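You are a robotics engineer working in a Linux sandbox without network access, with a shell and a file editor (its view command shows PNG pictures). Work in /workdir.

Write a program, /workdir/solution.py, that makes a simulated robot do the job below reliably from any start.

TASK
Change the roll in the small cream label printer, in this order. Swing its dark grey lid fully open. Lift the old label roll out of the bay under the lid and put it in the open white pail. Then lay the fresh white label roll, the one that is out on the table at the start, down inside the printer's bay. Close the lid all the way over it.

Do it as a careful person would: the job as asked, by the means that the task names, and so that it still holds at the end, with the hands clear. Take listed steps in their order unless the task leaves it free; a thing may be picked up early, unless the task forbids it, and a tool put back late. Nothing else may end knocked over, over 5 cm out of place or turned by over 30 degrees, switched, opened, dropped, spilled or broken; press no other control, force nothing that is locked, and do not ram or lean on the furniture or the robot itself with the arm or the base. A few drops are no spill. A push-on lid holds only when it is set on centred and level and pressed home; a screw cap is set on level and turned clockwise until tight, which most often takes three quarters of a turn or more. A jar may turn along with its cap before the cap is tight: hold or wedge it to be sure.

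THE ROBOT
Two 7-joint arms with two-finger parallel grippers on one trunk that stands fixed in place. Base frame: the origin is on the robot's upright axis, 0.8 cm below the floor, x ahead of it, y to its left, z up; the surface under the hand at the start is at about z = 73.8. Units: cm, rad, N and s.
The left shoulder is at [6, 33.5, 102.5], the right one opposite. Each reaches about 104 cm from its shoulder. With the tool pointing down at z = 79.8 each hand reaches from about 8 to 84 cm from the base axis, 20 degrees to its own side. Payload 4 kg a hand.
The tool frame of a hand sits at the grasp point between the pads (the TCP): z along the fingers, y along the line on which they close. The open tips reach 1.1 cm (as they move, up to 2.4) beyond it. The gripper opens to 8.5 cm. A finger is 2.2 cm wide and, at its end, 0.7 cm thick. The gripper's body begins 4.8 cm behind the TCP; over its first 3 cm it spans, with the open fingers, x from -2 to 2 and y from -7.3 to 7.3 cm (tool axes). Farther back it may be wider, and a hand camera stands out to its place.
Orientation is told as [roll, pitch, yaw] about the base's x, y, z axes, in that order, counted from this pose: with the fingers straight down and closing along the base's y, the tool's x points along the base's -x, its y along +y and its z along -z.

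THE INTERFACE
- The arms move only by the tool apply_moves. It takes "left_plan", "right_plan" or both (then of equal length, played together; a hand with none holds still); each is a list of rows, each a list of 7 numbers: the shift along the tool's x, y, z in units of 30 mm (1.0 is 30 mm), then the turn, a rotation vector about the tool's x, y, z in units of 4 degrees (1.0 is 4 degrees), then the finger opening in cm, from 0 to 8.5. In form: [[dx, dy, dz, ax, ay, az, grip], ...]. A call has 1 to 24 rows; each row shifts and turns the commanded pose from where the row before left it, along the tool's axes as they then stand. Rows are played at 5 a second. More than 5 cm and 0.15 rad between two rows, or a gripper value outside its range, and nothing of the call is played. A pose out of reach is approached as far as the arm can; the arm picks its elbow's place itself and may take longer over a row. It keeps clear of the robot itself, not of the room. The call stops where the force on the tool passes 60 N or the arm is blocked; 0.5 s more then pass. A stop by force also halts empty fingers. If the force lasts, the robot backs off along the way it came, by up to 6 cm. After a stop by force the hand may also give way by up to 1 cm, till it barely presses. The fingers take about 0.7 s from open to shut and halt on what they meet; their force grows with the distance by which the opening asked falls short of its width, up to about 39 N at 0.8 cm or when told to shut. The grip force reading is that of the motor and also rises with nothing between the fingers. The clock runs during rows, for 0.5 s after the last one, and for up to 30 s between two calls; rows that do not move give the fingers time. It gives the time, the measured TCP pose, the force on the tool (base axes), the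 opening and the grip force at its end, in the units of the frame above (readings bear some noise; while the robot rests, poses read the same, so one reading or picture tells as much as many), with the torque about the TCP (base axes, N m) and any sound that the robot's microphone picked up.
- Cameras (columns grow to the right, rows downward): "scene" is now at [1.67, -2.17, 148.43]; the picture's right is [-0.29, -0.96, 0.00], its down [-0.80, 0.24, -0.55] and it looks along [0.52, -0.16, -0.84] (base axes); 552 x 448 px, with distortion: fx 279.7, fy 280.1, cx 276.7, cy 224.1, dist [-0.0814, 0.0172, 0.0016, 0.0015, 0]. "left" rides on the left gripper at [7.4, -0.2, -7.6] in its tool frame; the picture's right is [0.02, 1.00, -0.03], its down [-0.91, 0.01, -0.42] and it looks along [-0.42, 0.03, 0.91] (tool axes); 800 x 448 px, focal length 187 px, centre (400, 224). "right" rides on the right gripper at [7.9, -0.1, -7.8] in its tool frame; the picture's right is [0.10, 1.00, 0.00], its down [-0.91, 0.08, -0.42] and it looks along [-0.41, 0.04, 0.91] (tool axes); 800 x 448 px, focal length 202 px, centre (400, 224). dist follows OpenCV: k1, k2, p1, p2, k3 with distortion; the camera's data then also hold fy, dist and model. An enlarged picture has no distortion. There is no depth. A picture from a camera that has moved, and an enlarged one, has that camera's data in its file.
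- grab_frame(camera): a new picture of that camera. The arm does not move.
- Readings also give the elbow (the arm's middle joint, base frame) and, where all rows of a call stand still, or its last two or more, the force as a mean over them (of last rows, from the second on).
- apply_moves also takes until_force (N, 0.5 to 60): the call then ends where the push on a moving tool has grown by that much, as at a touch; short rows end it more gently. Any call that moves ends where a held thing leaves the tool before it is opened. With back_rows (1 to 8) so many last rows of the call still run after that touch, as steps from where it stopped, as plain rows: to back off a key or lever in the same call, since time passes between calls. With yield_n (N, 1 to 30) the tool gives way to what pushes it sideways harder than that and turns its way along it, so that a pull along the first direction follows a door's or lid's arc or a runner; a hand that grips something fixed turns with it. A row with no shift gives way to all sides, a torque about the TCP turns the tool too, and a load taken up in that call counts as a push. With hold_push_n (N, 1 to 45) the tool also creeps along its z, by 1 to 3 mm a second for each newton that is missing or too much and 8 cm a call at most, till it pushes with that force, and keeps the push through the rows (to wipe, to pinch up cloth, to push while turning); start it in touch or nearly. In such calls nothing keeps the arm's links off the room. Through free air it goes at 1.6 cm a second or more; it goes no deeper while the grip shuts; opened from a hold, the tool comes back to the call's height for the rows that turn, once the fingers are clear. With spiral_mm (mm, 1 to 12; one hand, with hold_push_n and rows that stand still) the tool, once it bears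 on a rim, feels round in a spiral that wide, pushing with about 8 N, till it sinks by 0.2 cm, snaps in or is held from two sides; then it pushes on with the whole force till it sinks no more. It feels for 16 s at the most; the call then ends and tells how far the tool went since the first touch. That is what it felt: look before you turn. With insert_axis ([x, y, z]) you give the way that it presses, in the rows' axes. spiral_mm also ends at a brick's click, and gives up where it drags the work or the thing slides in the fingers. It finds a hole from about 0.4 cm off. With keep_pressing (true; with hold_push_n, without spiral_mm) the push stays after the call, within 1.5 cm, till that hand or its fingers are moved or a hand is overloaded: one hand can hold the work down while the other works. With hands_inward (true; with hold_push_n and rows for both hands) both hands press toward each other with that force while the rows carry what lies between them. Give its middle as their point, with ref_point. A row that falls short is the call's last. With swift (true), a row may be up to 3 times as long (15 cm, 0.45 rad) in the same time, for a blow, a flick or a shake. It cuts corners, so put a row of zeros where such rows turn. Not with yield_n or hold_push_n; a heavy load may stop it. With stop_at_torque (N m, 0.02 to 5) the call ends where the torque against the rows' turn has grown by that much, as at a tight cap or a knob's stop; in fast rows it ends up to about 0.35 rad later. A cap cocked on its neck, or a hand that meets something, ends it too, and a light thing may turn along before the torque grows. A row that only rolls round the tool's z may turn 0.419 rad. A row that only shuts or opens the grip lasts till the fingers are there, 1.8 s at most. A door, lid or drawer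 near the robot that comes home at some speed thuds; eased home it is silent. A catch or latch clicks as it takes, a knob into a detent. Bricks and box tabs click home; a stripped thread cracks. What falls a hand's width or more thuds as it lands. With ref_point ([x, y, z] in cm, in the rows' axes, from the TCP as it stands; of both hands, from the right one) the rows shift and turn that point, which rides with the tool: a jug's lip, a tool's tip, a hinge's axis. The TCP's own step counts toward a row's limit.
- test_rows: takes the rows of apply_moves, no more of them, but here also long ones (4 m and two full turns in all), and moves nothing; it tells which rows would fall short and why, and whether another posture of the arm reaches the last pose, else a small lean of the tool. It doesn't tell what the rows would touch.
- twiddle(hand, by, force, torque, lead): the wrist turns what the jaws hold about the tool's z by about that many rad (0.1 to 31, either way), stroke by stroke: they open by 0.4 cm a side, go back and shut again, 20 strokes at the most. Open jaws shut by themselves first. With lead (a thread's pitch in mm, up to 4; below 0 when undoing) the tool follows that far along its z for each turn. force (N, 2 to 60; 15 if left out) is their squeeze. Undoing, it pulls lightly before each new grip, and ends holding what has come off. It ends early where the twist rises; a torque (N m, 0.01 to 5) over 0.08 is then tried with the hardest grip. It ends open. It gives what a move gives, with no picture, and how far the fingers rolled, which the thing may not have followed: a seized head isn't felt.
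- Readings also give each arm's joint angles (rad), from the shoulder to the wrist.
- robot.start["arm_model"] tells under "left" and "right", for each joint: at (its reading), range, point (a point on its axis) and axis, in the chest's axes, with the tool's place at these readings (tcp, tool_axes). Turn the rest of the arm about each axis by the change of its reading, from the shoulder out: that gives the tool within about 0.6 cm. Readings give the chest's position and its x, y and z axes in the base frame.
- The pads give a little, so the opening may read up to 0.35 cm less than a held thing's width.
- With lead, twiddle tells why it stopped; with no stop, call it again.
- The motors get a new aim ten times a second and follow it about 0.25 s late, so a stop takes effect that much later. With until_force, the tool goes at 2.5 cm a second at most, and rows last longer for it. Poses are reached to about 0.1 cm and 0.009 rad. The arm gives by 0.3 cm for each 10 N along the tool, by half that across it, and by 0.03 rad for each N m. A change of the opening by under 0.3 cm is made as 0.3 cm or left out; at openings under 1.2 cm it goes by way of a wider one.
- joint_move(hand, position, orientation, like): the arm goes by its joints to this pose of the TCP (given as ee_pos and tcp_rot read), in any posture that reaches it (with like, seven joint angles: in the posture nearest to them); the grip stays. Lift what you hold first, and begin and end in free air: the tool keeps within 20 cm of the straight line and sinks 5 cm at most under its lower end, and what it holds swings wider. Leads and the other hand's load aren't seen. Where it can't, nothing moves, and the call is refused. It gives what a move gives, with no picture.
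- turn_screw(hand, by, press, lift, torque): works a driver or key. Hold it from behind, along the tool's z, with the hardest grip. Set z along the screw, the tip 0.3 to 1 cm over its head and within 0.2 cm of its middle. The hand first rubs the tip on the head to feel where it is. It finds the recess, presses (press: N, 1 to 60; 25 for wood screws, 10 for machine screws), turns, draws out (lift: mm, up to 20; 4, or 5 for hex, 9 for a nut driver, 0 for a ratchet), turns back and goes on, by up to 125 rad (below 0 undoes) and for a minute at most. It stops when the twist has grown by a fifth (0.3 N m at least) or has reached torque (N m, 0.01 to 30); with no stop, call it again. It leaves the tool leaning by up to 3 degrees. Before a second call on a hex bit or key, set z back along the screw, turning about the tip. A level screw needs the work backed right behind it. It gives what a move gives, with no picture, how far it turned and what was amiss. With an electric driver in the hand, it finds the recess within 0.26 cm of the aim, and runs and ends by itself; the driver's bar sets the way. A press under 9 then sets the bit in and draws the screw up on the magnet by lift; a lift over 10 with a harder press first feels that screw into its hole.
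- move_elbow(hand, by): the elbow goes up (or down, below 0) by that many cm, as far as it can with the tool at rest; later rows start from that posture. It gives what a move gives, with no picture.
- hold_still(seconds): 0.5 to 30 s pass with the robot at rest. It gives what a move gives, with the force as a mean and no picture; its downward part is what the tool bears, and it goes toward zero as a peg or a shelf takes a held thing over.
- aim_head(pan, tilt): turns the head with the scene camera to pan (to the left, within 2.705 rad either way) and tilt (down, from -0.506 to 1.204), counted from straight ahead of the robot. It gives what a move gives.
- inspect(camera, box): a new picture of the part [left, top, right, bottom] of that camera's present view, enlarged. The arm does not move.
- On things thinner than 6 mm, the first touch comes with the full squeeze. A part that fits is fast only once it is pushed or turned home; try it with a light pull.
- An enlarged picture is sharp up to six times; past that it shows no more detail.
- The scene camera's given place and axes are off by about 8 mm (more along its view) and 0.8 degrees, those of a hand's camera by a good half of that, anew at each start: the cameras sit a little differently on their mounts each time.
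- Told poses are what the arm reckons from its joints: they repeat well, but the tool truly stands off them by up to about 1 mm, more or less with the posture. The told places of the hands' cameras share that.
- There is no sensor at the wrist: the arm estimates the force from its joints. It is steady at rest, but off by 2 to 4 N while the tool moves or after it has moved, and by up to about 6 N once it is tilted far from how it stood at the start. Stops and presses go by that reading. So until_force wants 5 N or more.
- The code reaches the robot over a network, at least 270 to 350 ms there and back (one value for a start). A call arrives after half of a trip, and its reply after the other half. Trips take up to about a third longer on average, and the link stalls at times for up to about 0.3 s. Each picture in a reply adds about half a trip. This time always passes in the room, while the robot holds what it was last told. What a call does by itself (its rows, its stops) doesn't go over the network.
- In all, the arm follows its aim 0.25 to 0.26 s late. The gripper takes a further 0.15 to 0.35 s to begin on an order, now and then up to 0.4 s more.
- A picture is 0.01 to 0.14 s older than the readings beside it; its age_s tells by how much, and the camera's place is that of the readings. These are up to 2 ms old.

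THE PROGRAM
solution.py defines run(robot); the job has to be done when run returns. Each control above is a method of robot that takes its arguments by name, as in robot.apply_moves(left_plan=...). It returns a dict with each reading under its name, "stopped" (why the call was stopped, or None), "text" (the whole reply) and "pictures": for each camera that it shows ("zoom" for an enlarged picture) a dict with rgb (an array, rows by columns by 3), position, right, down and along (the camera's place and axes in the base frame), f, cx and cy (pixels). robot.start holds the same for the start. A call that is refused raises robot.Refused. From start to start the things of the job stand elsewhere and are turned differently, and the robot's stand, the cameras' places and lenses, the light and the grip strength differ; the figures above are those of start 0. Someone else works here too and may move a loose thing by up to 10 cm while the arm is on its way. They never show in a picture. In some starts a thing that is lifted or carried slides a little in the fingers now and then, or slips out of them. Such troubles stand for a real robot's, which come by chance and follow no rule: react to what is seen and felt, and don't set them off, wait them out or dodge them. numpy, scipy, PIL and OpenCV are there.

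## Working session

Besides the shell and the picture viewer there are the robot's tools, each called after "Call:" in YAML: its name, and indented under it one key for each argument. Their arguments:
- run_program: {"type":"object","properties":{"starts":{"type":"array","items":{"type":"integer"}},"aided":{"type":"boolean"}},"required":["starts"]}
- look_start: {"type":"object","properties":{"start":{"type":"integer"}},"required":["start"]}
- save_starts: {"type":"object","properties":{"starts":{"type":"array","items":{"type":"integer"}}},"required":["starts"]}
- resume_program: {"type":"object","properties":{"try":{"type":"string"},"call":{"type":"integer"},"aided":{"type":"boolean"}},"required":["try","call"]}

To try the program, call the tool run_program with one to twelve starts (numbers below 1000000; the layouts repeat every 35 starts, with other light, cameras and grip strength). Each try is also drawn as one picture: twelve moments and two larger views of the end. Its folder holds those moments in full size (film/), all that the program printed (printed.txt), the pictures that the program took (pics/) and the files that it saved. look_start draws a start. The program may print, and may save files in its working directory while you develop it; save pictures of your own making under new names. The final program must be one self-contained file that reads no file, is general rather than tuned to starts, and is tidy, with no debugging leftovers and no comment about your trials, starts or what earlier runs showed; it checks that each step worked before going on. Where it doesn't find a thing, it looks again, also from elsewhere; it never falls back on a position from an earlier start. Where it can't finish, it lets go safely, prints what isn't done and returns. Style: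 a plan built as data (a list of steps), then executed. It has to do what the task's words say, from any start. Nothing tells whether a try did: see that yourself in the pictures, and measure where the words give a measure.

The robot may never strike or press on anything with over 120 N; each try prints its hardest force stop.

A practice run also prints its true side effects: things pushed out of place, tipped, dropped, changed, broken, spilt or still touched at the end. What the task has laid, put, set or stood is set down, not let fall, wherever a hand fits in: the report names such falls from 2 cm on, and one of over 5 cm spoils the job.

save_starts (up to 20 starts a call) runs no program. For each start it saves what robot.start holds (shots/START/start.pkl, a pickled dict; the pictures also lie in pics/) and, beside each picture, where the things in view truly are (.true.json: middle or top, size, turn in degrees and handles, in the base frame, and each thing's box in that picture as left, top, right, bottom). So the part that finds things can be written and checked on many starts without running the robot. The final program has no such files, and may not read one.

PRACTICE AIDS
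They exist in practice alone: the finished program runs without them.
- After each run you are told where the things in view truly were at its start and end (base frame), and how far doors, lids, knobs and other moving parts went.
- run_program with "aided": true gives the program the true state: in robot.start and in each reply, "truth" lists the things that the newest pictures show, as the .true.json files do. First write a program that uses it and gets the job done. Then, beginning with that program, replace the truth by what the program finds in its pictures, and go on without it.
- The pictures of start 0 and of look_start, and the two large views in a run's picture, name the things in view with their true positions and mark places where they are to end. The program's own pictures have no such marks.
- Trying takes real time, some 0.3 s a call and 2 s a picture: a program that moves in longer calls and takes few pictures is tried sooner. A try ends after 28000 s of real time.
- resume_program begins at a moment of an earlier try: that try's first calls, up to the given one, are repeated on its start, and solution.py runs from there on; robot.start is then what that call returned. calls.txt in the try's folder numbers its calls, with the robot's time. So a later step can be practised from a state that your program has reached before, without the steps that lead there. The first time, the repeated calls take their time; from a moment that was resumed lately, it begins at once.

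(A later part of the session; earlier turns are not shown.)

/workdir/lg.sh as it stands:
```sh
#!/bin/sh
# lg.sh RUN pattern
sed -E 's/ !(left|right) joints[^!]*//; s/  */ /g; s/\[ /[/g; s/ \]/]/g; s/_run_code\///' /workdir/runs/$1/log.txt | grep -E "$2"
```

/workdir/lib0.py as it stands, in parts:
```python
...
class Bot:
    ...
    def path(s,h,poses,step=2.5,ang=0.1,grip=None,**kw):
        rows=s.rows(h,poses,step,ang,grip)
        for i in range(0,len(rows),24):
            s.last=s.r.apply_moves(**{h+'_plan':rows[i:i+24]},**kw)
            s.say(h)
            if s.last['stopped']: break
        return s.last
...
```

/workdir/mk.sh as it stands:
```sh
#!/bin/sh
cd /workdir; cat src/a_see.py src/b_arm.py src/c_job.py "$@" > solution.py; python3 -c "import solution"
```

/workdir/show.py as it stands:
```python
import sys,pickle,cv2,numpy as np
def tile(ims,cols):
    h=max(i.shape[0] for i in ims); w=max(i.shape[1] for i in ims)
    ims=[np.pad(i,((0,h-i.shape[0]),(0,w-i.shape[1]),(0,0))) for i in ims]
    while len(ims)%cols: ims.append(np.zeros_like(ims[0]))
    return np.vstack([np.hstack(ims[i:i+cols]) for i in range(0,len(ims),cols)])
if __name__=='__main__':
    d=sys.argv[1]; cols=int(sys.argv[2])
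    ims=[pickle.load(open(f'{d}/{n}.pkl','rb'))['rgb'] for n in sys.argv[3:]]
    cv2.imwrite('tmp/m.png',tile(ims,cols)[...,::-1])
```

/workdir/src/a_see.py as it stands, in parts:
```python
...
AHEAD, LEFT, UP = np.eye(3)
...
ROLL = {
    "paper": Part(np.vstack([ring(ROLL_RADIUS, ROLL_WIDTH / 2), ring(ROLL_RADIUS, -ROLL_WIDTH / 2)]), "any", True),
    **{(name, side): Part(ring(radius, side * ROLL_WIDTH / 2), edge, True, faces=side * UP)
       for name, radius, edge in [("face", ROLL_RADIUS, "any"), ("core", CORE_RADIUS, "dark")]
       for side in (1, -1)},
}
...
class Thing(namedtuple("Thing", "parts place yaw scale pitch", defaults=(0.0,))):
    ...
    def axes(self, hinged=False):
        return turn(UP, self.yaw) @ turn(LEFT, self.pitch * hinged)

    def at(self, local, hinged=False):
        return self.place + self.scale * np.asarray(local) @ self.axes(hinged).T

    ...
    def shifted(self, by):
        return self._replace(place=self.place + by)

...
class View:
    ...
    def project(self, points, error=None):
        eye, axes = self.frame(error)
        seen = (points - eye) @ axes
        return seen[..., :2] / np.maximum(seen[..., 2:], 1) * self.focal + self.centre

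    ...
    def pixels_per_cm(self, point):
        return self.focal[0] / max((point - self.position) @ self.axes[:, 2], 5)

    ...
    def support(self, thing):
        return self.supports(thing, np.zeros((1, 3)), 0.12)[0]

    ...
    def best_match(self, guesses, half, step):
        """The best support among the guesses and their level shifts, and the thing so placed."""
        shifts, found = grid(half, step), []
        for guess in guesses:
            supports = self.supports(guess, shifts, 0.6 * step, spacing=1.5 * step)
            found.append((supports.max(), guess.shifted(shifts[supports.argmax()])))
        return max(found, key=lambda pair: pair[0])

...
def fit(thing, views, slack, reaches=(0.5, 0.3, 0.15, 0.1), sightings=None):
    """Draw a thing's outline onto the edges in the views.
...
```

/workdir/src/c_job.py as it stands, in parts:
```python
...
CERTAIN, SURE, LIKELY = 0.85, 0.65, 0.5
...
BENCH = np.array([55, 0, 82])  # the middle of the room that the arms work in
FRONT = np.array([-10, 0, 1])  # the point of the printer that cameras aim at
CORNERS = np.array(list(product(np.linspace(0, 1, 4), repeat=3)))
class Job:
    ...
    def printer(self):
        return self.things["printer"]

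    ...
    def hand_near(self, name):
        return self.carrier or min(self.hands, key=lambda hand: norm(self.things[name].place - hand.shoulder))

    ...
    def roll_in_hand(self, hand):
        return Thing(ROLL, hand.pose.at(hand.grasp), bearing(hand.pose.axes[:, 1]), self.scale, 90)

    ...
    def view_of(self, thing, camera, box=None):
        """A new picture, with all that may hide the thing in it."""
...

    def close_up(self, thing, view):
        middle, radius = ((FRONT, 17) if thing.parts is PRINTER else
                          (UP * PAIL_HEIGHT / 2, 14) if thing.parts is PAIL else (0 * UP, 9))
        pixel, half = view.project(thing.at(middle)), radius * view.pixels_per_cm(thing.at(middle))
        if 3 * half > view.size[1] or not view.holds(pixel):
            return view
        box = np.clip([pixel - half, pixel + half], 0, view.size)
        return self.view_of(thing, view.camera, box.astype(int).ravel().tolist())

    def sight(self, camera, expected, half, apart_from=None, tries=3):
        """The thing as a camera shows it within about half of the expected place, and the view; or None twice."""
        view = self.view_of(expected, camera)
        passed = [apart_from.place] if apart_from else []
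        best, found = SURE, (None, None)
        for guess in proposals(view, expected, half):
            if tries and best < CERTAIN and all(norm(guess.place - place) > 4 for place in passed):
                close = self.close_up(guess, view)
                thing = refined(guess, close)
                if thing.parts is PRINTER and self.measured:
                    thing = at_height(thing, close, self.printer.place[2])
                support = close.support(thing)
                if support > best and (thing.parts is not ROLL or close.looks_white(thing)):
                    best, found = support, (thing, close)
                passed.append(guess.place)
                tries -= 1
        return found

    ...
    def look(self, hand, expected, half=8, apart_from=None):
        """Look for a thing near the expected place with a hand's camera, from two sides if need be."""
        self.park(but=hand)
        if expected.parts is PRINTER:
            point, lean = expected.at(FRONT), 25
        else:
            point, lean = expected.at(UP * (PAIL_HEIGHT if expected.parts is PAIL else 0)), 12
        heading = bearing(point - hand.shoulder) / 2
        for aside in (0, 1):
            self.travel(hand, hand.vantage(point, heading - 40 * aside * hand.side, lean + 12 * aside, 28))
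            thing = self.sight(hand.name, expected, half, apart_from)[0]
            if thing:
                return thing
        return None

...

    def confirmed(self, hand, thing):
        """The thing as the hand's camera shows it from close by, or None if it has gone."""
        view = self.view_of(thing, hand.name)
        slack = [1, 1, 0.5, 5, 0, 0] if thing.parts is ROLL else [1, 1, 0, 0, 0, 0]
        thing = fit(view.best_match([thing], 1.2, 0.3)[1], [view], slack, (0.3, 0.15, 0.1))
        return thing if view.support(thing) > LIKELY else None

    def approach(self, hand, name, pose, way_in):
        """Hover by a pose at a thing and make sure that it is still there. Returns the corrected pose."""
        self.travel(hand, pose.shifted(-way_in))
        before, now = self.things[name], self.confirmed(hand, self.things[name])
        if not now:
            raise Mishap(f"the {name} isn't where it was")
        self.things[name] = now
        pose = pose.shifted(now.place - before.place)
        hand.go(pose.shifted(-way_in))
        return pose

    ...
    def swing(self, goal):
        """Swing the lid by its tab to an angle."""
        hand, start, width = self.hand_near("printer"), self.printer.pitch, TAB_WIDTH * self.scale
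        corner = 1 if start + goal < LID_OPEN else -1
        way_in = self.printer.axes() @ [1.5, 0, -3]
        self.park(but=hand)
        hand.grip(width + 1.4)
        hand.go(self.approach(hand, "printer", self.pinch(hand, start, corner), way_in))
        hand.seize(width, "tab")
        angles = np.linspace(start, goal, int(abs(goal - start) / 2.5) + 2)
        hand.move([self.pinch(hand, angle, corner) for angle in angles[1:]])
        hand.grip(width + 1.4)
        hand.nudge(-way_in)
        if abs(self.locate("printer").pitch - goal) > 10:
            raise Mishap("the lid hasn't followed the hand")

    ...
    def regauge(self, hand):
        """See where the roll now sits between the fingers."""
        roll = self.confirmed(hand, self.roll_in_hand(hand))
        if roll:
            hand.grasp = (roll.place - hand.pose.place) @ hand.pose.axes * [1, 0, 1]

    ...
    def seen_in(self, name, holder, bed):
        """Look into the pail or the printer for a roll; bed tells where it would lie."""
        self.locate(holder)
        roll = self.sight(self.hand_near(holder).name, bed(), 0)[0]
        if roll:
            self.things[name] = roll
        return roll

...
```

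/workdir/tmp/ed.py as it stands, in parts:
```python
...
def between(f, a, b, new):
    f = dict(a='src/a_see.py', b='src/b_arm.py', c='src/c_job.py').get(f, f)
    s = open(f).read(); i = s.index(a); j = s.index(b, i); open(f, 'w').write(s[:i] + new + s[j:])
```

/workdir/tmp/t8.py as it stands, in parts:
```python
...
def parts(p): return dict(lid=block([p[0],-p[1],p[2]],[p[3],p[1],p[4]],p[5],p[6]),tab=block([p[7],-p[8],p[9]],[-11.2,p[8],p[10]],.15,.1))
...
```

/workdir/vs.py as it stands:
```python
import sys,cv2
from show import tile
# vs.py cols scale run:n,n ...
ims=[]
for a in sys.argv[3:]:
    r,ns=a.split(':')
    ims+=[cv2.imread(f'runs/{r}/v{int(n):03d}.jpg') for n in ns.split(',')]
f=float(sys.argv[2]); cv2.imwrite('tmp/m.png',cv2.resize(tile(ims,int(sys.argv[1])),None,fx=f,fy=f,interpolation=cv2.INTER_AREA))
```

```bash
cd /workdir && python3 - <<'EOF'
import sys; sys.path.insert(0,'/workdir/tmp'); from ed import *
between('c', "    def confirmed(", "    def approach(", '''    def confirmed(self, hand, thing, sags=(0,)):
        """The thing as the hand's camera shows it from close by, or None if it has gone."""
        view = self.view_of(thing, hand.name)
        slack = [1, 1, 0.5, 5, 0, 0] if thing.parts is ROLL else [1, 1, 0, 0, 0, 0]
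        guesses = [view.best_match([thing.shifted(-sag * UP)], 1.2, 0.3)[1] for sag in sags]
        thing = max((fit(guess, [view], slack, (0.25, 0.1)) for guess in guesses), key=view.support)
        return thing if view.support(thing) > LIKELY else None

''')
sub('c', "self.confirmed(hand, self.roll_in_hand(hand))", "self.confirmed(hand, self.roll_in_hand(hand), sags=(0, 0.6, 1.2, 1.8, 2.4))")
between('c', "    def close_up(", "    def sight(", '''    def close_up(self, thing, view):
        pixels = view.project(np.vstack([thing.at(part.points, part.hinged) for part in thing.parts.values()]))
        margin = 5 * view.pixels_per_cm(thing.place)
        low, high = np.clip([pixels.min(0) - margin, pixels.max(0) + margin], 0, view.size).astype(int)
        if min(high - low) < 16 or max((high - low) / view.size) > 0.7:
            return view
        return self.view_of(thing, view.camera, low.tolist() + high.tolist())

''')
sub('c', "FRONT = np.array([-10, 0, 1])", "FRONT = np.array([-8, 0, 2])")
sub('c', "point, lean = expected.at(FRONT), 25", "point, lean = expected.at(FRONT), 42")
sub('c', "way_in = self.printer.axes() @ [1.5, 0, -3]", "way_in = self.printer.axes() @ [3, 0, -6]")
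sub('c', "roll = self.sight(self.hand_near(holder).name, bed(), 0)[0]", "roll = self.look(self.hand_near(holder), bed(), half=0)")
EOF
./mk.sh src/z_dev.py
```

```text
(no output)
```

Call:
run_program:
  starts: [36,44,46,60,62,40,35,41]

```text
start 36: the program ran to its end; ended at 136 s after 55 calls; force stops 0; side effects: none; picture: runs/019_start36/film.png
truly, at the start (base frame, cm): printer lid middle [80.8, -6.4, 92.7], turned to 7.9 degrees (shut 0.0, open 105.0); label roll middle [79.9, -6.3, 86.3], turned -7.0 degrees; small pail middle [35.4, -34.6, 88.3], turned -108.0 degrees; label roll middle [60.9, 18.3, 84.4], turned 145.0 degrees
truly, at the end (base frame, cm): printer lid middle [80.8, -6.4, 92.7], turned to 7.9 degrees (shut 0.0, open 105.0); label roll middle [79.9, -6.3, 86.3], turned -7.0 degrees; small pail middle [35.4, -34.6, 88.3], turned -108.0 degrees; label roll middle [60.9, 18.3, 84.4], turned 145.0 degrees; printer roll bay top [80.5, -6.4, 82.6], turned -97.0 degrees; sealer arm middle [89.4, -53.0, 101.5], turned to -22.0 degrees (shut -22.0, open 0.0)
truly, parts that move: printer lid turns from 0 (shut) to 105 (open) degrees: 7.9 at the start, 7.9 to 7.9 on the way, 7.9 at the end; sealer arm turns from -22 (shut) to 0 (open) degrees: -22 at the start, -22 to -22 on the way, -22 at the end; printer switch turns from -12 (shut) to 12 (open) degrees: -12 at the start, -12 to -12 on the way, -12 at the end; print key slides from 0 (shut) to 3 (open) mm: -0 at the start, -0 to -0 on the way, -0 at the end
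Trying to measure the printer: joint_move was refused: it found no way there; nothing moved.
Trying to measure the printer: the left hand didn't get where it was sent.
Trying to measure the printer: joint_move was refused: it found no way there; nothing moved.
Trying to measure the printer: the left hand didn't get where it was sent.
Trying to measure the printer: joint_move was refused: it found no way there; nothing moved.
Not done: measure the printer; find the pail; find the fresh roll; swing the lid fully open; put the old roll in the pail; lay the fresh roll in the bay; close the lid; take the hands away

start 44: the program ran to its end; ended at 583 s after 266 calls; force stops 0; side effects: none; picture: runs/019_start44/film.png
truly, at the start (base frame, cm): printer lid middle [76.8, 5.5, 93.1], turned to 13.3 degrees (shut 0.0, open 105.0); label roll middle [75.6, 5.6, 86.2], turned -4.0 degrees; small pail middle [28.2, -43.2, 88.1], turned -175.0 degrees; label roll middle [35.6, 29.3, 84.2], turned -154.0 degrees; print key middle [66.5, 3.3, 89.8], slid to -0.0 (shut 0.0, open 0.3)
truly, at the end (base frame, cm): printer lid middle [86.3, 4.8, 95.3], turned to 105.0 degrees (shut 0.0, open 105.0); label roll middle [27.9, -43.0, 85.2], turned 168.0 degrees; small pail middle [28.2, -43.2, 88.1], turned -175.0 degrees; label roll middle [76.0, 5.4, 86.2], turned 176.0 degrees; printer roll bay top [76.5, 5.5, 82.4], turned -94.0 degrees; sealer arm middle [87.0, -41.0, 101.4], turned to -22.0 degrees (shut -22.0, open 0.0); bag sealer middle [70.3, -38.9, 86.5], turned -94.0 degrees
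truly, parts that move: printer lid turns from 0 (shut) to 105 (open) degrees: 13.3 at the start, 13 to 105 on the way, 105 at the end; print key slides from 0 (shut) to 3 (open) mm: -0 at the start, -0 to -0 on the way, -0 at the end; sealer arm turns from -22 (shut) to 0 (open) degrees: -22 at the start, -22 to -22 on the way, -22 at the end; printer switch turns from -12 (shut) to 12 (open) degrees: -12 at the start, -12 to -12 on the way, -12 at the end
Trying to swing the lid fully open: the lid hasn't followed the hand.
Trying to lay the fresh roll in the bay: the printer isn't where it was.
Trying to lay the fresh roll in the bay: the printer isn't where it was.
Trying to close the lid: the fingers have missed the tab.
Trying to close the lid: the fingers have missed the tab.
Trying to close the lid: the fingers have missed the tab.
Trying to close the lid: the fingers have missed the tab.
Trying to close the lid: the fingers have missed the tab.
Not done: close the lid; take the hands away

start 46: the program ran to its end; ended at 520 s after 303 calls; force stops 0; side effects: none; picture: runs/019_start46/film.png
truly, at the start (base frame, cm): printer lid middle [77.9, 11.9, 92.1], turned to -0.0 degrees (shut 0.0, open 105.0); small pail middle [33.5, -34.8, 88.5], turned -65.0 degrees; label roll middle [43.5, 37.9, 84.6], turned -176.0 degrees
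truly, at the end (base frame, cm): printer lid middle [88.2, 12.0, 95.7], turned to 105.0 degrees (shut 0.0, open 105.0); label roll middle [33.7, -34.8, 85.5], turned 178.0 degrees; small pail middle [33.5, -34.7, 88.5], turned -65.0 degrees; label roll middle [43.5, 37.9, 84.6], turned -176.0 degrees
truly, parts that move: printer lid turns from 0 (shut) to 105 (open) degrees: -0 at the start, -0 to 105 on the way, 105 at the end; printer switch turns from -12 (shut) to 12 (open) degrees: -12 at the start, -12 to -12 on the way, -12 at the end; print key slides from 0 (shut) to 3 (open) mm: -0 at the start, -0 to -0 on the way, -0 at the end; sealer arm turns from -22 (shut) to 0 (open) degrees: -22 at the start, -22 to -22 on the way, -22 at the end
Trying to swing the lid fully open: it doesn't look done.
Trying to put the old roll in the pail: it doesn't look done.
Trying to put the old roll in the pail: the old roll is nowhere to be seen.
Trying to put the old roll in the pail: the old roll isn't where it was.
Trying to put the old roll in the pail: the old roll isn't where it was.
Trying to put the old roll in the pail: the right hand was held up on its way.
Not done: put the old roll in the pail; lay the fresh roll in the bay; close the lid; take the hands away

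start 60: the program ran to its end; ended at 385 s after 185 calls; force stops 0; side effects: none; picture: runs/019_start60/film.png
truly, at the start (base frame, cm): printer lid middle [74.0, -0.6, 95.4], turned to 20.7 degrees (shut 0.0, open 105.0); label roll middle [72.3, -0.5, 87.7], turned -5.0 degrees; small pail middle [28.2, -47.8, 89.7], turned 135.0 degrees; label roll middle [50.5, 32.2, 85.7], turned 62.0 degrees; printer switch middle [63.7, 3.2, 91.4], turned to -12.0 degrees (shut -12.0, open 12.0); print key middle [63.1, -2.7, 91.4], slid to -0.0 (shut 0.0, open 0.3); label printer middle [67.3, -0.1, 86.7], turned -95.0 degrees
truly, at the end (base frame, cm): printer lid middle [73.2, -0.6, 93.3], turned to -0.0 degrees (shut 0.0, open 105.0); label roll middle [28.9, -47.9, 86.7], turned 164.0 degrees; small pail middle [28.2, -47.8, 89.7], turned 135.0 degrees; label roll middle [73.4, -0.7, 87.8], turned -3.0 degrees; printer roll bay top [73.2, -0.6, 83.9], turned -93.0 degrees; sealer arm middle [83.5, -47.4, 103.1], turned to -22.0 degrees (shut -22.0, open 0.0); bag sealer middle [66.7, -45.2, 88.1], turned -95.0 degrees
truly, parts that move: printer lid turns from 0 (shut) to 105 (open) degrees: 20.7 at the start, -0 to 105 on the way, -0 at the end; printer switch turns from -12 (shut) to 12 (open) degrees: -12 at the start, -12 to -12 on the way, -12 at the end; print key slides from 0 (shut) to 3 (open) mm: -0 at the start, -0 to -0 on the way, -0 at the end; sealer arm turns from -22 (shut) to 0 (open) degrees: -22 at the start, -22 to -22 on the way, -22 at the end
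The roll is changed.

start 62: the program ran to its end; ended at 373 s after 195 calls; force stops 0; side effects: none; picture: runs/019_start62/film.png
truly, at the start (base frame, cm): printer lid middle [72.0, 14.8, 83.4], turned to 20.2 degrees (shut 0.0, open 105.0); label roll middle [70.5, 14.7, 76.5], turned 3.0 degrees; small pail middle [32.8, -19.7, 78.3], turned 120.0 degrees; label roll middle [28.7, 24.6, 74.8], turned 140.0 degrees; print key middle [62.7, 11.6, 79.8], slid to -0.0 (shut 0.0, open 0.3); printer switch middle [62.4, 16.9, 79.8], turned to -12.0 degrees (shut -12.0, open 12.0)
truly, at the end (base frame, cm): printer lid middle [71.4, 15.1, 81.5], turned to -0.0 degrees (shut 0.0, open 105.0); label roll middle [32.8, -19.5, 75.6], turned -166.0 degrees; small pail middle [32.8, -19.7, 78.3], turned 120.0 degrees; printer roll bay top [71.4, 15.1, 73.1], turned -86.0 degrees
truly, parts that move: printer lid turns from 0 (shut) to 105 (open) degrees: 20.2 at the start, -0 to 105 on the way, -0 at the end; print key slides from 0 (shut) to 3 (open) mm: -0 at the start, -0 to -0 on the way, -0 at the end; printer switch turns from -12 (shut) to 12 (open) degrees: -12 at the start, -12 to -12 on the way, -12 at the end; sealer arm turns from -22 (shut) to 0 (open) degrees: -22 at the start, -22 to -22 on the way, -22 at the end
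Trying to lay the fresh roll in the bay: the printer isn't where it was.
The roll is changed.

start 40: the program ran to its end; ended at 349 s after 183 calls; force stops 0; side effects: none; picture: runs/019_start40/film.png
truly, at the start (base frame, cm): printer lid middle [72.4, 17.0, 80.3], turned to 11.5 degrees (shut 0.0, open 105.0); label roll middle [71.4, 16.9, 74.5], turned 6.0 degrees; small pail middle [40.5, -0.2, 76.2], turned -17.0 degrees; label roll middle [46.9, 40.2, 72.8], turned 123.0 degrees; printer switch middle [63.5, 18.6, 77.7], turned to -12.0 degrees (shut -12.0, open 12.0)
truly, at the end (base frame, cm): printer lid middle [72.1, 16.9, 79.3], turned to -0.0 degrees (shut 0.0, open 105.0); label roll middle [40.6, -0.1, 73.6], turned -158.0 degrees; small pail middle [40.6, -0.2, 76.2], turned -17.0 degrees; printer roll bay top [72.1, 16.9, 71.2], turned -83.0 degrees
truly, parts that move: printer lid turns from 0 (shut) to 105 (open) degrees: 11.5 at the start, -0 to 105 on the way, -0 at the end; printer switch turns from -12 (shut) to 12 (open) degrees: -12 at the start, -12 to -12 on the way, -12 at the end; print key slides from 0 (shut) to 3 (open) mm: -0 at the start, -0 to -0 on the way, -0 at the end; sealer arm turns from -22 (shut) to 0 (open) degrees: -22 at the start, -22 to -22 on the way, -22 at the end
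The roll is changed.

start 35: the program ran to its end; ended at 356 s after 185 calls; force stops 0; side effects: none; picture: runs/019_start35/film.png
truly, at the start (base frame, cm): printer lid middle [75.7, -0.6, 85.2], turned to 18.2 degrees (shut 0.0, open 105.0); label roll middle [74.3, -0.5, 78.5], turned -5.0 degrees; small pail middle [35.6, -14.6, 80.3], turned -61.0 degrees; label roll middle [58.3, 17.0, 76.8], turned -130.0 degrees; print key middle [66.1, -2.4, 81.8], slid to -0.0 (shut 0.0, open 0.3); printer switch middle [66.6, 2.9, 81.8], turned to -12.0 degrees (shut -12.0, open 12.0); label printer middle [69.8, -0.1, 77.7], turned -95.0 degrees
truly, at the end (base frame, cm): printer lid middle [75.2, -0.9, 83.5], turned to -0.0 degrees (shut 0.0, open 105.0); label roll middle [36.3, -14.3, 77.6], turned -164.0 degrees; small pail middle [35.6, -14.6, 80.3], turned -61.0 degrees; label roll middle [74.4, -0.7, 78.6], turned 174.0 degrees; printer roll bay top [75.2, -0.9, 75.1], turned -96.0 degrees; sealer arm middle [84.0, -42.6, 92.3], turned to -22.0 degrees (shut -22.0, open 0.0)
truly, parts that move: printer lid turns from 0 (shut) to 105 (open) degrees: 18.2 at the start, -0 to 105 on the way, -0 at the end; print key slides from 0 (shut) to 3 (open) mm: -0 at the start, -0 to -0 on the way, -0 at the end; printer switch turns from -12 (shut) to 12 (open) degrees: -12 at the start, -12 to -12 on the way, -12 at the end; sealer arm turns from -22 (shut) to 0 (open) degrees: -22 at the start, -22 to -22 on the way, -22 at the end
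The roll is changed.

start 41: the program ran to its end; ended at 371 s after 188 calls; force stops 0; side effects: none; picture: runs/019_start41/film.png
truly, at the start (base frame, cm): printer lid middle [80.9, 6.3, 82.6], turned to 20.2 degrees (shut 0.0, open 105.0); label roll middle [79.5, 6.3, 76.0], turned -2.0 degrees; small pail middle [46.7, -14.7, 77.7], turned 130.0 degrees; label roll middle [64.5, 26.7, 74.2], turned -67.0 degrees
truly, at the end (base frame, cm): printer lid middle [80.3, 6.3, 80.8], turned to -0.0 degrees (shut 0.0, open 105.0); label roll middle [47.1, -14.7, 75.1], turned -168.0 degrees; small pail middle [46.8, -14.7, 77.7], turned 130.0 degrees; printer roll bay top [80.3, 6.3, 72.7], turned -92.0 degrees
truly, parts that move: printer lid turns from 0 (shut) to 105 (open) degrees: 20.2 at the start, -0 to 105 on the way, -0 at the end; print key slides from 0 (shut) to 3 (open) mm: -0 at the start, -0 to -0 on the way, -0 at the end; printer switch turns from -12 (shut) to 12 (open) degrees: -12 at the start, -12 to -12 on the way, -12 at the end; sealer arm turns from -22 (shut) to 0 (open) degrees: -22 at the start, -22 to -22 on the way, -22 at the end
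The roll is changed.
```

```bash
cd /workdir; ./lg.sh 019_start36 ' [MP] ' | cut -c1-185 | head -30
```

```text
7 M raise_hands/unwind l [52. 52. 115.] F [0 1 0] w 8.5 0 q [-0.6 0.3 -0.2 1.1 0. 1.5 0.4]
14 M raise_hands/unwind r [52. -52. 115.] F [-1 1 1] w 8.5 0 q [-0.4 0.3 0. 1.1 -0.1 1.5 0.4]
40 M measure_printer/travel l [65.1 0.3 115.8] F [-2 -1 2] w 8.5 0 q [0.3 0.6 -0.4 0.8 0.3 1.3 -0.1]
46 M measure_printer/travel l [61.7 -13.6 101.3] F [0 2 0] w 8.5 0 q [1.2 1. 0.4 0.8 0.7 1.3 -1.6]
53 M measure_printer/travel l [76. 8.8 98.9] F [-1 0 2] w 8.5 0 q [0.2 1.1 0.9 0.8 1.4 -1.7 -1.3]
59 M measure_printer/park/travel l [51.9 52. 115.2] F [-2 1 2] w 8.5 0 q [0.3 0.7 1.6 1.2 2.3 -1.8 -2.1]
59 P Trying to measure the printer: joint_move was refused: it found no way there; nothing moved.
85 M measure_printer/travel l [65.2 0.4 115.6] F [-1 1 2] w 8.5 0 q [1. 0.8 1.6 0.9 1.9 -1.6 -2.7]
90 M measure_printer/travel l [63.5 -6.1 109.2] F [0 2 2] w 8.5 0 q [1.3 1.3 2.2 1.2 1.6 -1.5 -3.1] !left hand out of reach, approached as far as the arm can: row 6 (row 6: joint 7 at i
91 M measure_printer/travel l [63.6 -6. 109.1] F [0 2 2] w 8.5 0 q [1.3 1.3 2.2 1.2 1.6 -1.5 -3.1] !left hand out of reach, approached as far as the arm can: row 1 (row 1: joint 7 at it
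92 M measure_printer/travel l [63.6 -6. 109.1] F [0 2 2] w 8.5 0 q [1.3 1.3 2.2 1.2 1.6 -1.5 -3.1] !left hand out of reach, approached as far as the arm can: row 1 (row 1: joint 7 at it
92 P Trying to measure the printer: the left hand didn't get where it was sent.
93 M back_off/nudge l [63.6 -6. 109.7] F [-1 1 1] w 8.5 0 q [1.3 1.3 2.2 1.2 1.7 -1.5 -3.1] !left hand out of reach, approached as far as the arm can: row 1 (row 1: joint 7 at its end (
98 M sweep/park/travel l [52.2 51.9 115.1] F [0 1 2] w 8.5 0 q [0.3 0.7 1.6 1.2 2.3 -1.8 -2.1]
98 P Trying to measure the printer: joint_move was refused: it found no way there; nothing moved.
122 M measure_printer/travel l [65.4 0.6 115.8] F [-1 0 0] w 8.5 0 q [1. 0.8 1.6 0.9 2. -1.6 -2.7]
127 M measure_printer/travel l [63.8 -5.9 109.2] F [-1 1 1] w 8.5 0 q [1.3 1.3 2.1 1.2 1.7 -1.5 -3.1] !left hand out of reach, approached as far as the arm can: row 6 (row 6: joint 7 at
128 M measure_printer/travel l [63.8 -5.9 109.2] F [-1 1 2] w 8.5 0 q [1.3 1.3 2.1 1.2 1.7 -1.5 -3.1] !left hand out of reach, approached as far as the arm can: row 1 (row 1: joint 7 at
129 M measure_printer/travel l [63.8 -5.9 109.2] F [-1 1 2] w 8.5 0 q [1.3 1.3 2.1 1.2 1.7 -1.5 -3.1] !left hand out of reach, approached as far as the arm can: row 1 (row 1: joint 7 at
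129 P Trying to measure the printer: the left hand didn't get where it was sent.
130 M back_off/nudge l [63.7 -5.9 110.1] F [-1 1 2] w 8.5 0 q [1.3 1.3 2.2 1.2 1.7 -1.5 -3.1] !left hand out of reach, approached as far as the arm can: row 1 (row 1: joint 7 at its end
135 M sweep/park/travel l [52.2 51.9 115.2] F [-2 1 1] w 8.5 0 q [0.3 0.7 1.6 1.2 2.3 -1.8 -2.1]
135 P Trying to measure the printer: joint_move was refused: it found no way there; nothing moved.
135 P Not done: measure the printer; find the pail; find the fresh roll; swing the lid fully open; put the old roll in the pail; lay the fresh roll in the bay; close the lid; take the h
```

```bash
cd /workdir && ./lg.sh 019_start44 'V .*printer sup| P ' | sed 's/_run_code.//' | cut -c1-125 | head -42; echo;  ./lg.sh 019_start46 ' [VP] ' | sed 's/_run_code.//' | cut -c1-125 | sed -n '1,9p;19,46p'
```

```text
16 V 1 measure_printer/sweep/sight scene printer sup 0.81 [77.3 4.6 94.] yaw -4.2 s 1.000 p 8.8
16 V 2 measure_printer/sweep/sight scene printer sup 0.13 [30.4 -10.7 99.6] yaw -5.9 s 1.000 p 56.9
16 V 3 measure_printer/sweep/sight scene printer sup 0.19 [31.5 -9.5 95.2] yaw -0.7 s 1.000 p 38.5
16 V 4 measure_printer/sweep/sight scene printer sup 0.07 [41.5 -24.1 56.6] yaw -22.2 s 1.000 p 56.4
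16 V 5 measure_printer/sweep/sight scene printer sup 0.08 [9. 41.4 89.5] yaw -163.5 s 1.000 p 38.0
16 V 6 measure_printer/sweep/sight scene printer sup 0.18 [27.1 -35. 104.2] yaw -13.2 s 1.000 p 15.3
55 V 7 measure_printer/sight left printer sup 0.90 [81.2 4.9 93.2] yaw -4.3 s 1.000 p 13.9
60 V 8 measure_printer/sight left printer sup 0.88 [81.2 4.4 92.5] yaw -4.5 s 1.000 p 12.4
66 V 9 measure_printer/sight left printer sup 0.94 [81.5 5.7 92.2] yaw -4.5 s 1.000 p 13.4
78 V 10 measure_printer/sight right printer sup 0.92 [81.4 4.3 92.8] yaw -4.8 s 1.000 p 13.9
83 V 11 measure_printer/sight right printer sup 0.89 [80.3 5.3 92.] yaw -4.9 s 1.000 p 13.5
89 V 12 measure_printer/sight right printer sup 0.94 [82.1 3.9 91.9] yaw -4.3 s 1.000 p 13.1
89 V 13 measure_printer/<genexpr> scene printer sup 0.82 [82.4 5. 89.7] yaw -4.7 s 1.074 p 13.4
89 V 14 measure_printer/<genexpr> left printer sup 0.88 [82.4 5. 89.7] yaw -4.7 s 1.074 p 13.4
89 V 15 measure_printer/<genexpr> left printer sup 0.89 [82.4 5. 89.7] yaw -4.7 s 1.074 p 13.4
89 V 16 measure_printer/<genexpr> left printer sup 0.95 [82.4 5. 89.7] yaw -4.7 s 1.074 p 13.4
89 V 17 measure_printer/<genexpr> right printer sup 0.87 [82.4 5. 89.7] yaw -4.7 s 1.074 p 13.4
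89 V 18 measure_printer/<genexpr> right printer sup 0.89 [82.4 5. 89.7] yaw -4.7 s 1.074 p 13.4
89 V 19 measure_printer/<genexpr> right printer sup 0.92 [82.4 5. 89.7] yaw -4.7 s 1.074 p 13.4
123 V 29 find/look/sight left printer sup 0.88 [82.4 5.1 89.7] yaw -4.6 s 1.074 p 13.3
129 V 30 swing/approach/confirmed left printer sup 0.85 [82.4 5.1 89.7] yaw -4.6 s 1.074 p 13.3
129 V 31 swing/approach/confirmed left printer sup 0.85 [82.4 5.1 89.7] yaw -4.6 s 1.074 p 13.3
146 V 32 find/look/sight left printer sup 0.95 [82.4 5. 89.7] yaw -4.8 s 1.074 p 54.8
151 V 33 swing/approach/confirmed left printer sup 0.89 [82.4 5.1 89.7] yaw -4.8 s 1.074 p 54.8
151 V 34 swing/approach/confirmed left printer sup 0.89 [82.4 5.1 89.7] yaw -4.8 s 1.074 p 54.8
169 V 35 find/look/sight left printer sup 0.73 [82.8 5. 89.7] yaw -4.5 s 1.074 p 90.5
169 P Trying to swing the lid fully open: the lid hasn't followed the hand.
174 V 36 find/look/sight left printer sup 0.49 [82.7 5. 89.7] yaw -4.3 s 1.074 p 0.9
179 V 37 find/look/sight left printer sup 0.86 [82.8 5. 89.7] yaw -4.2 s 1.074 p 105.2
256 V 52 find/look/sight left printer sup 0.72 [82.7 4.9 89.7] yaw -4.5 s 1.074 p 90.4
313 V 59 lay_in_bay/approach/confirmed left printer sup 0.44 [82.6 4.4 89.7] yaw -4.5 s 1.074 p 90.4
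313 V 60 lay_in_bay/approach/confirmed left printer sup 0.44 [82.6 4.4 89.7] yaw -4.5 s 1.074 p 90.4
313 P Trying to lay the fresh roll in the bay: the printer isn't where it was.
319 V 61 find/look/sight left printer sup 0.57 [82.7 4.5 89.7] yaw -3.2 s 1.074 p 73.5
324 V 62 find/look/sight left printer sup 0.56 [82.7 3.9 89.7] yaw -7.0 s 1.074 p 106.2
331 V 63 <genexpr>/sweep/sight scene printer sup 0.89 [82.8 5. 89.7] yaw -4.3 s 1.074 p 104.5
357 V 64 find/look/sight left printer sup 0.50 [82.7 4.4 89.7] yaw -3.1 s 1.074 p 56.8
362 V 65 find/look/sight left printer sup 0.51 [82.7 3.9 89.7] yaw -7.1 s 1.074 p 106.6
369 V 66 <genexpr>/sweep/sight scene printer sup 0.78 [82.5 4.8 89.7] yaw -4.4 s 1.074 p 98.6
369 V 67 <genexpr>/sweep/sight scene printer sup 0.12 [0.6 -15.5 89.7] yaw -174.0 s 1.074 p 76.8
369 V 68 <genexpr>/sweep/sight scene printer sup 0.08 [0.6 -16.4 89.7] yaw -169.4 s 1.074 p 75.6
369 V 69 <genexpr>/sweep/sight scene printer sup 0.11 [0.6 -16.4 89.7] yaw -168.0 s 1.074 p 101.0

15 V 1 measure_printer/sweep/sight scene printer sup 0.88 [78.1 11. 94.2] yaw 0.5 s 1.000 p -0.9
22 V 2 measure_printer/sight left printer sup 0.90 [82.6 11.6 92.3] yaw -0.0 s 1.000 p 0.7
28 V 3 measure_printer/sight left printer sup 0.90 [83.3 11.1 91.5] yaw -0.2 s 1.000 p -0.1
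34 V 4 measure_printer/sight left printer sup 0.93 [83.1 12.5 91.2] yaw -0.3 s 1.000 p -0.1
45 V 5 measure_printer/sight right printer sup 0.91 [83.1 11.1 91.6] yaw -0.2 s 1.000 p -0.1
50 V 6 measure_printer/sight right printer sup 0.91 [82.4 12. 90.7] yaw -0.3 s 1.000 p 0.3
56 V 7 measure_printer/sight right printer sup 0.95 [83.9 10.9 90.5] yaw -0.3 s 1.000 p -0.1
56 V 8 measure_printer/<genexpr> scene printer sup 0.88 [84.2 11.9 90.] yaw -0.0 s 1.070 p -0.2
56 V 9 measure_printer/<genexpr> left printer sup 0.90 [84.2 11.9 90.] yaw -0.0 s 1.070 p -0.2
80 V 19 spot/sweep/sight scene pail sup 0.36 [80.5 3.7 81.2] yaw 0.0 s 1.070 p 0.0
80 V 20 spot/sweep/sight scene pail sup 0.35 [72. 13.8 81.2] yaw 0.0 s 1.070 p 0.0
86 V 21 spot/sweep/sight scene roll sup 0.19 [89.9 10.4 84.1] yaw 83.4 s 1.070 p 90.0
86 V 22 spot/sweep/sight scene roll sup 0.56 [69. 9.4 84.8] yaw -0.0 s 1.070 p 90.0
86 V 23 spot/sweep/sight scene roll sup 0.22 [68.5 14.7 84.9] yaw 274.3 s 1.070 p 90.0
86 V 24 spot/sweep/sight scene roll sup 0.89 [43.2 37.8 84.8] yaw 0.1 s 1.070 p 0.0
100 V 25 find/look/sight left printer sup 0.85 [84.3 12. 90.] yaw 0.1 s 1.070 p 0.6
106 V 26 unlatch_lid/approach/confirmed left printer sup 0.78 [84.6 12.3 90.] yaw 0.1 s 1.070 p 0.6
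106 V 27 unlatch_lid/approach/confirmed left printer sup 0.78 [84.6 12.3 90.] yaw 0.1 s 1.070 p 0.6
130 V 28 find/look/sight left printer sup 0.85 [84.3 12. 90.] yaw 0.1 s 1.070 p 3.2
135 V 29 swing/approach/confirmed left printer sup 0.86 [84.3 12. 90.] yaw 0.1 s 1.070 p 3.2
135 V 30 swing/approach/confirmed left printer sup 0.86 [84.3 12. 90.] yaw 0.1 s 1.070 p 3.2
153 V 31 find/look/sight left printer sup 0.94 [84.3 12. 90.] yaw 0.0 s 1.070 p 54.8
158 V 32 swing/approach/confirmed left printer sup 0.90 [84.3 12. 90.] yaw 0.0 s 1.070 p 54.8
158 V 33 swing/approach/confirmed left printer sup 0.90 [84.3 12. 90.] yaw 0.0 s 1.070 p 54.8
176 V 34 find/look/sight left printer sup 0.80 [84.8 12.1 90.] yaw 0.2 s 1.070 p 104.9
179 V 35 find/look/sight left printer sup 0.72 [84.8 12. 90.] yaw -0.0 s 1.070 p 91.4
179 P Trying to swing the lid fully open: it doesn't look done.
184 V 36 find/look/sight left printer sup 0.58 [84.7 11.8 90.] yaw -0.7 s 1.070 p 1.2
188 V 37 find/look/sight left printer sup 0.83 [84.7 12.1 90.] yaw 0.2 s 1.070 p 105.8
199 V 38 find/look/sight right pail sup 0.96 [33.3 -34.8 81.2] yaw 0.0 s 1.070 p 0.0
205 V 39 find/look/sight right roll sup 0.96 [77.6 12. 86.6] yaw 90.2 s 1.070 p 90.0
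210 V 40 take/approach/confirmed right roll sup 0.88 [77.7 12. 86.7] yaw 90.0 s 1.070 p 90.0
210 V 41 take/approach/confirmed right roll sup 0.88 [77.7 12. 86.7] yaw 90.0 s 1.070 p 90.0
226 V 42 set_in_pail/approach/confirmed right pail sup 0.97 [33.3 -34.8 81.2] yaw 0.0 s 1.070 p 0.0
226 V 43 set_in_pail/approach/confirmed right pail sup 0.97 [33.3 -34.8 81.2] yaw 0.0 s 1.070 p 0.0
227 V 44 set_in_pail/regauge/confirmed right roll sup 0.95 [33.5 -34.8 102.5] yaw -91.7 s 1.070 p 90.0
227 V 45 set_in_pail/regauge/confirmed right roll sup 0.95 [33.5 -34.8 102.5] yaw -91.8 s 1.070 p 90.0
```

```bash
cd /workdir && ./lg.sh 019_start46 ' [VP] ' | cut -c1-125 | sed -n '47,64p' | grep -v regauge; python3 vs.py 3 0.62 019_start44:35,36,61,62 019_start46:26,51,52,53,54
```

```text
251 V 50 find/look/sight right pail sup 0.94 [33.3 -34.7 81.2] yaw 0.0 s 1.070 p 0.0
254 V 51 seen_in/look/sight right roll sup 0.89 [33.7 -34.8 85.6] yaw 88.4 s 1.070 p 90.0
258 V 52 seen_in/look/sight right roll sup 0.83 [33.7 -34.8 85.6] yaw 88.4 s 1.070 p 90.0
258 P Trying to put the old roll in the pail: it doesn't look done.
263 V 53 find/look/sight right pail sup 0.96 [33.3 -34.8 81.2] yaw 0.0 s 1.070 p 0.0
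266 V 54 seen_in/look/sight right roll sup 0.90 [33.7 -34.8 85.6] yaw 88.4 s 1.070 p 90.0
270 V 55 seen_in/look/sight right roll sup 0.85 [33.7 -34.7 85.6] yaw 88.4 s 1.070 p 90.0
274 V 56 find/look/sight right pail sup 0.95 [33.3 -34.8 81.2] yaw 0.0 s 1.070 p 0.0
277 V 57 find/look/sight right roll sup 0.87 [33.7 -34.8 85.6] yaw -91.6 s 1.070 p 90.0
277 V 58 find/look/sight right roll sup 0.49 [35.7 -38.7 85.] yaw -24.2 s 1.070 p 90.0
277 V 59 find/look/sight right roll sup 0.42 [35.1 -35.1 86.5] yaw 170.9 s 1.070 p 90.0
283 V 60 find/look/sight right roll sup 0.82 [33.7 -34.8 85.6] yaw -91.5 s 1.070 p 90.0
283 V 61 find/look/sight right roll sup 0.42 [34.2 -30.5 86.1] yaw 53.7 s 1.070 p 90.0
283 V 62 find/look/sight right roll sup 0.42 [26. -29.6 84.7] yaw 110.3 s 1.070 p 90.0
```

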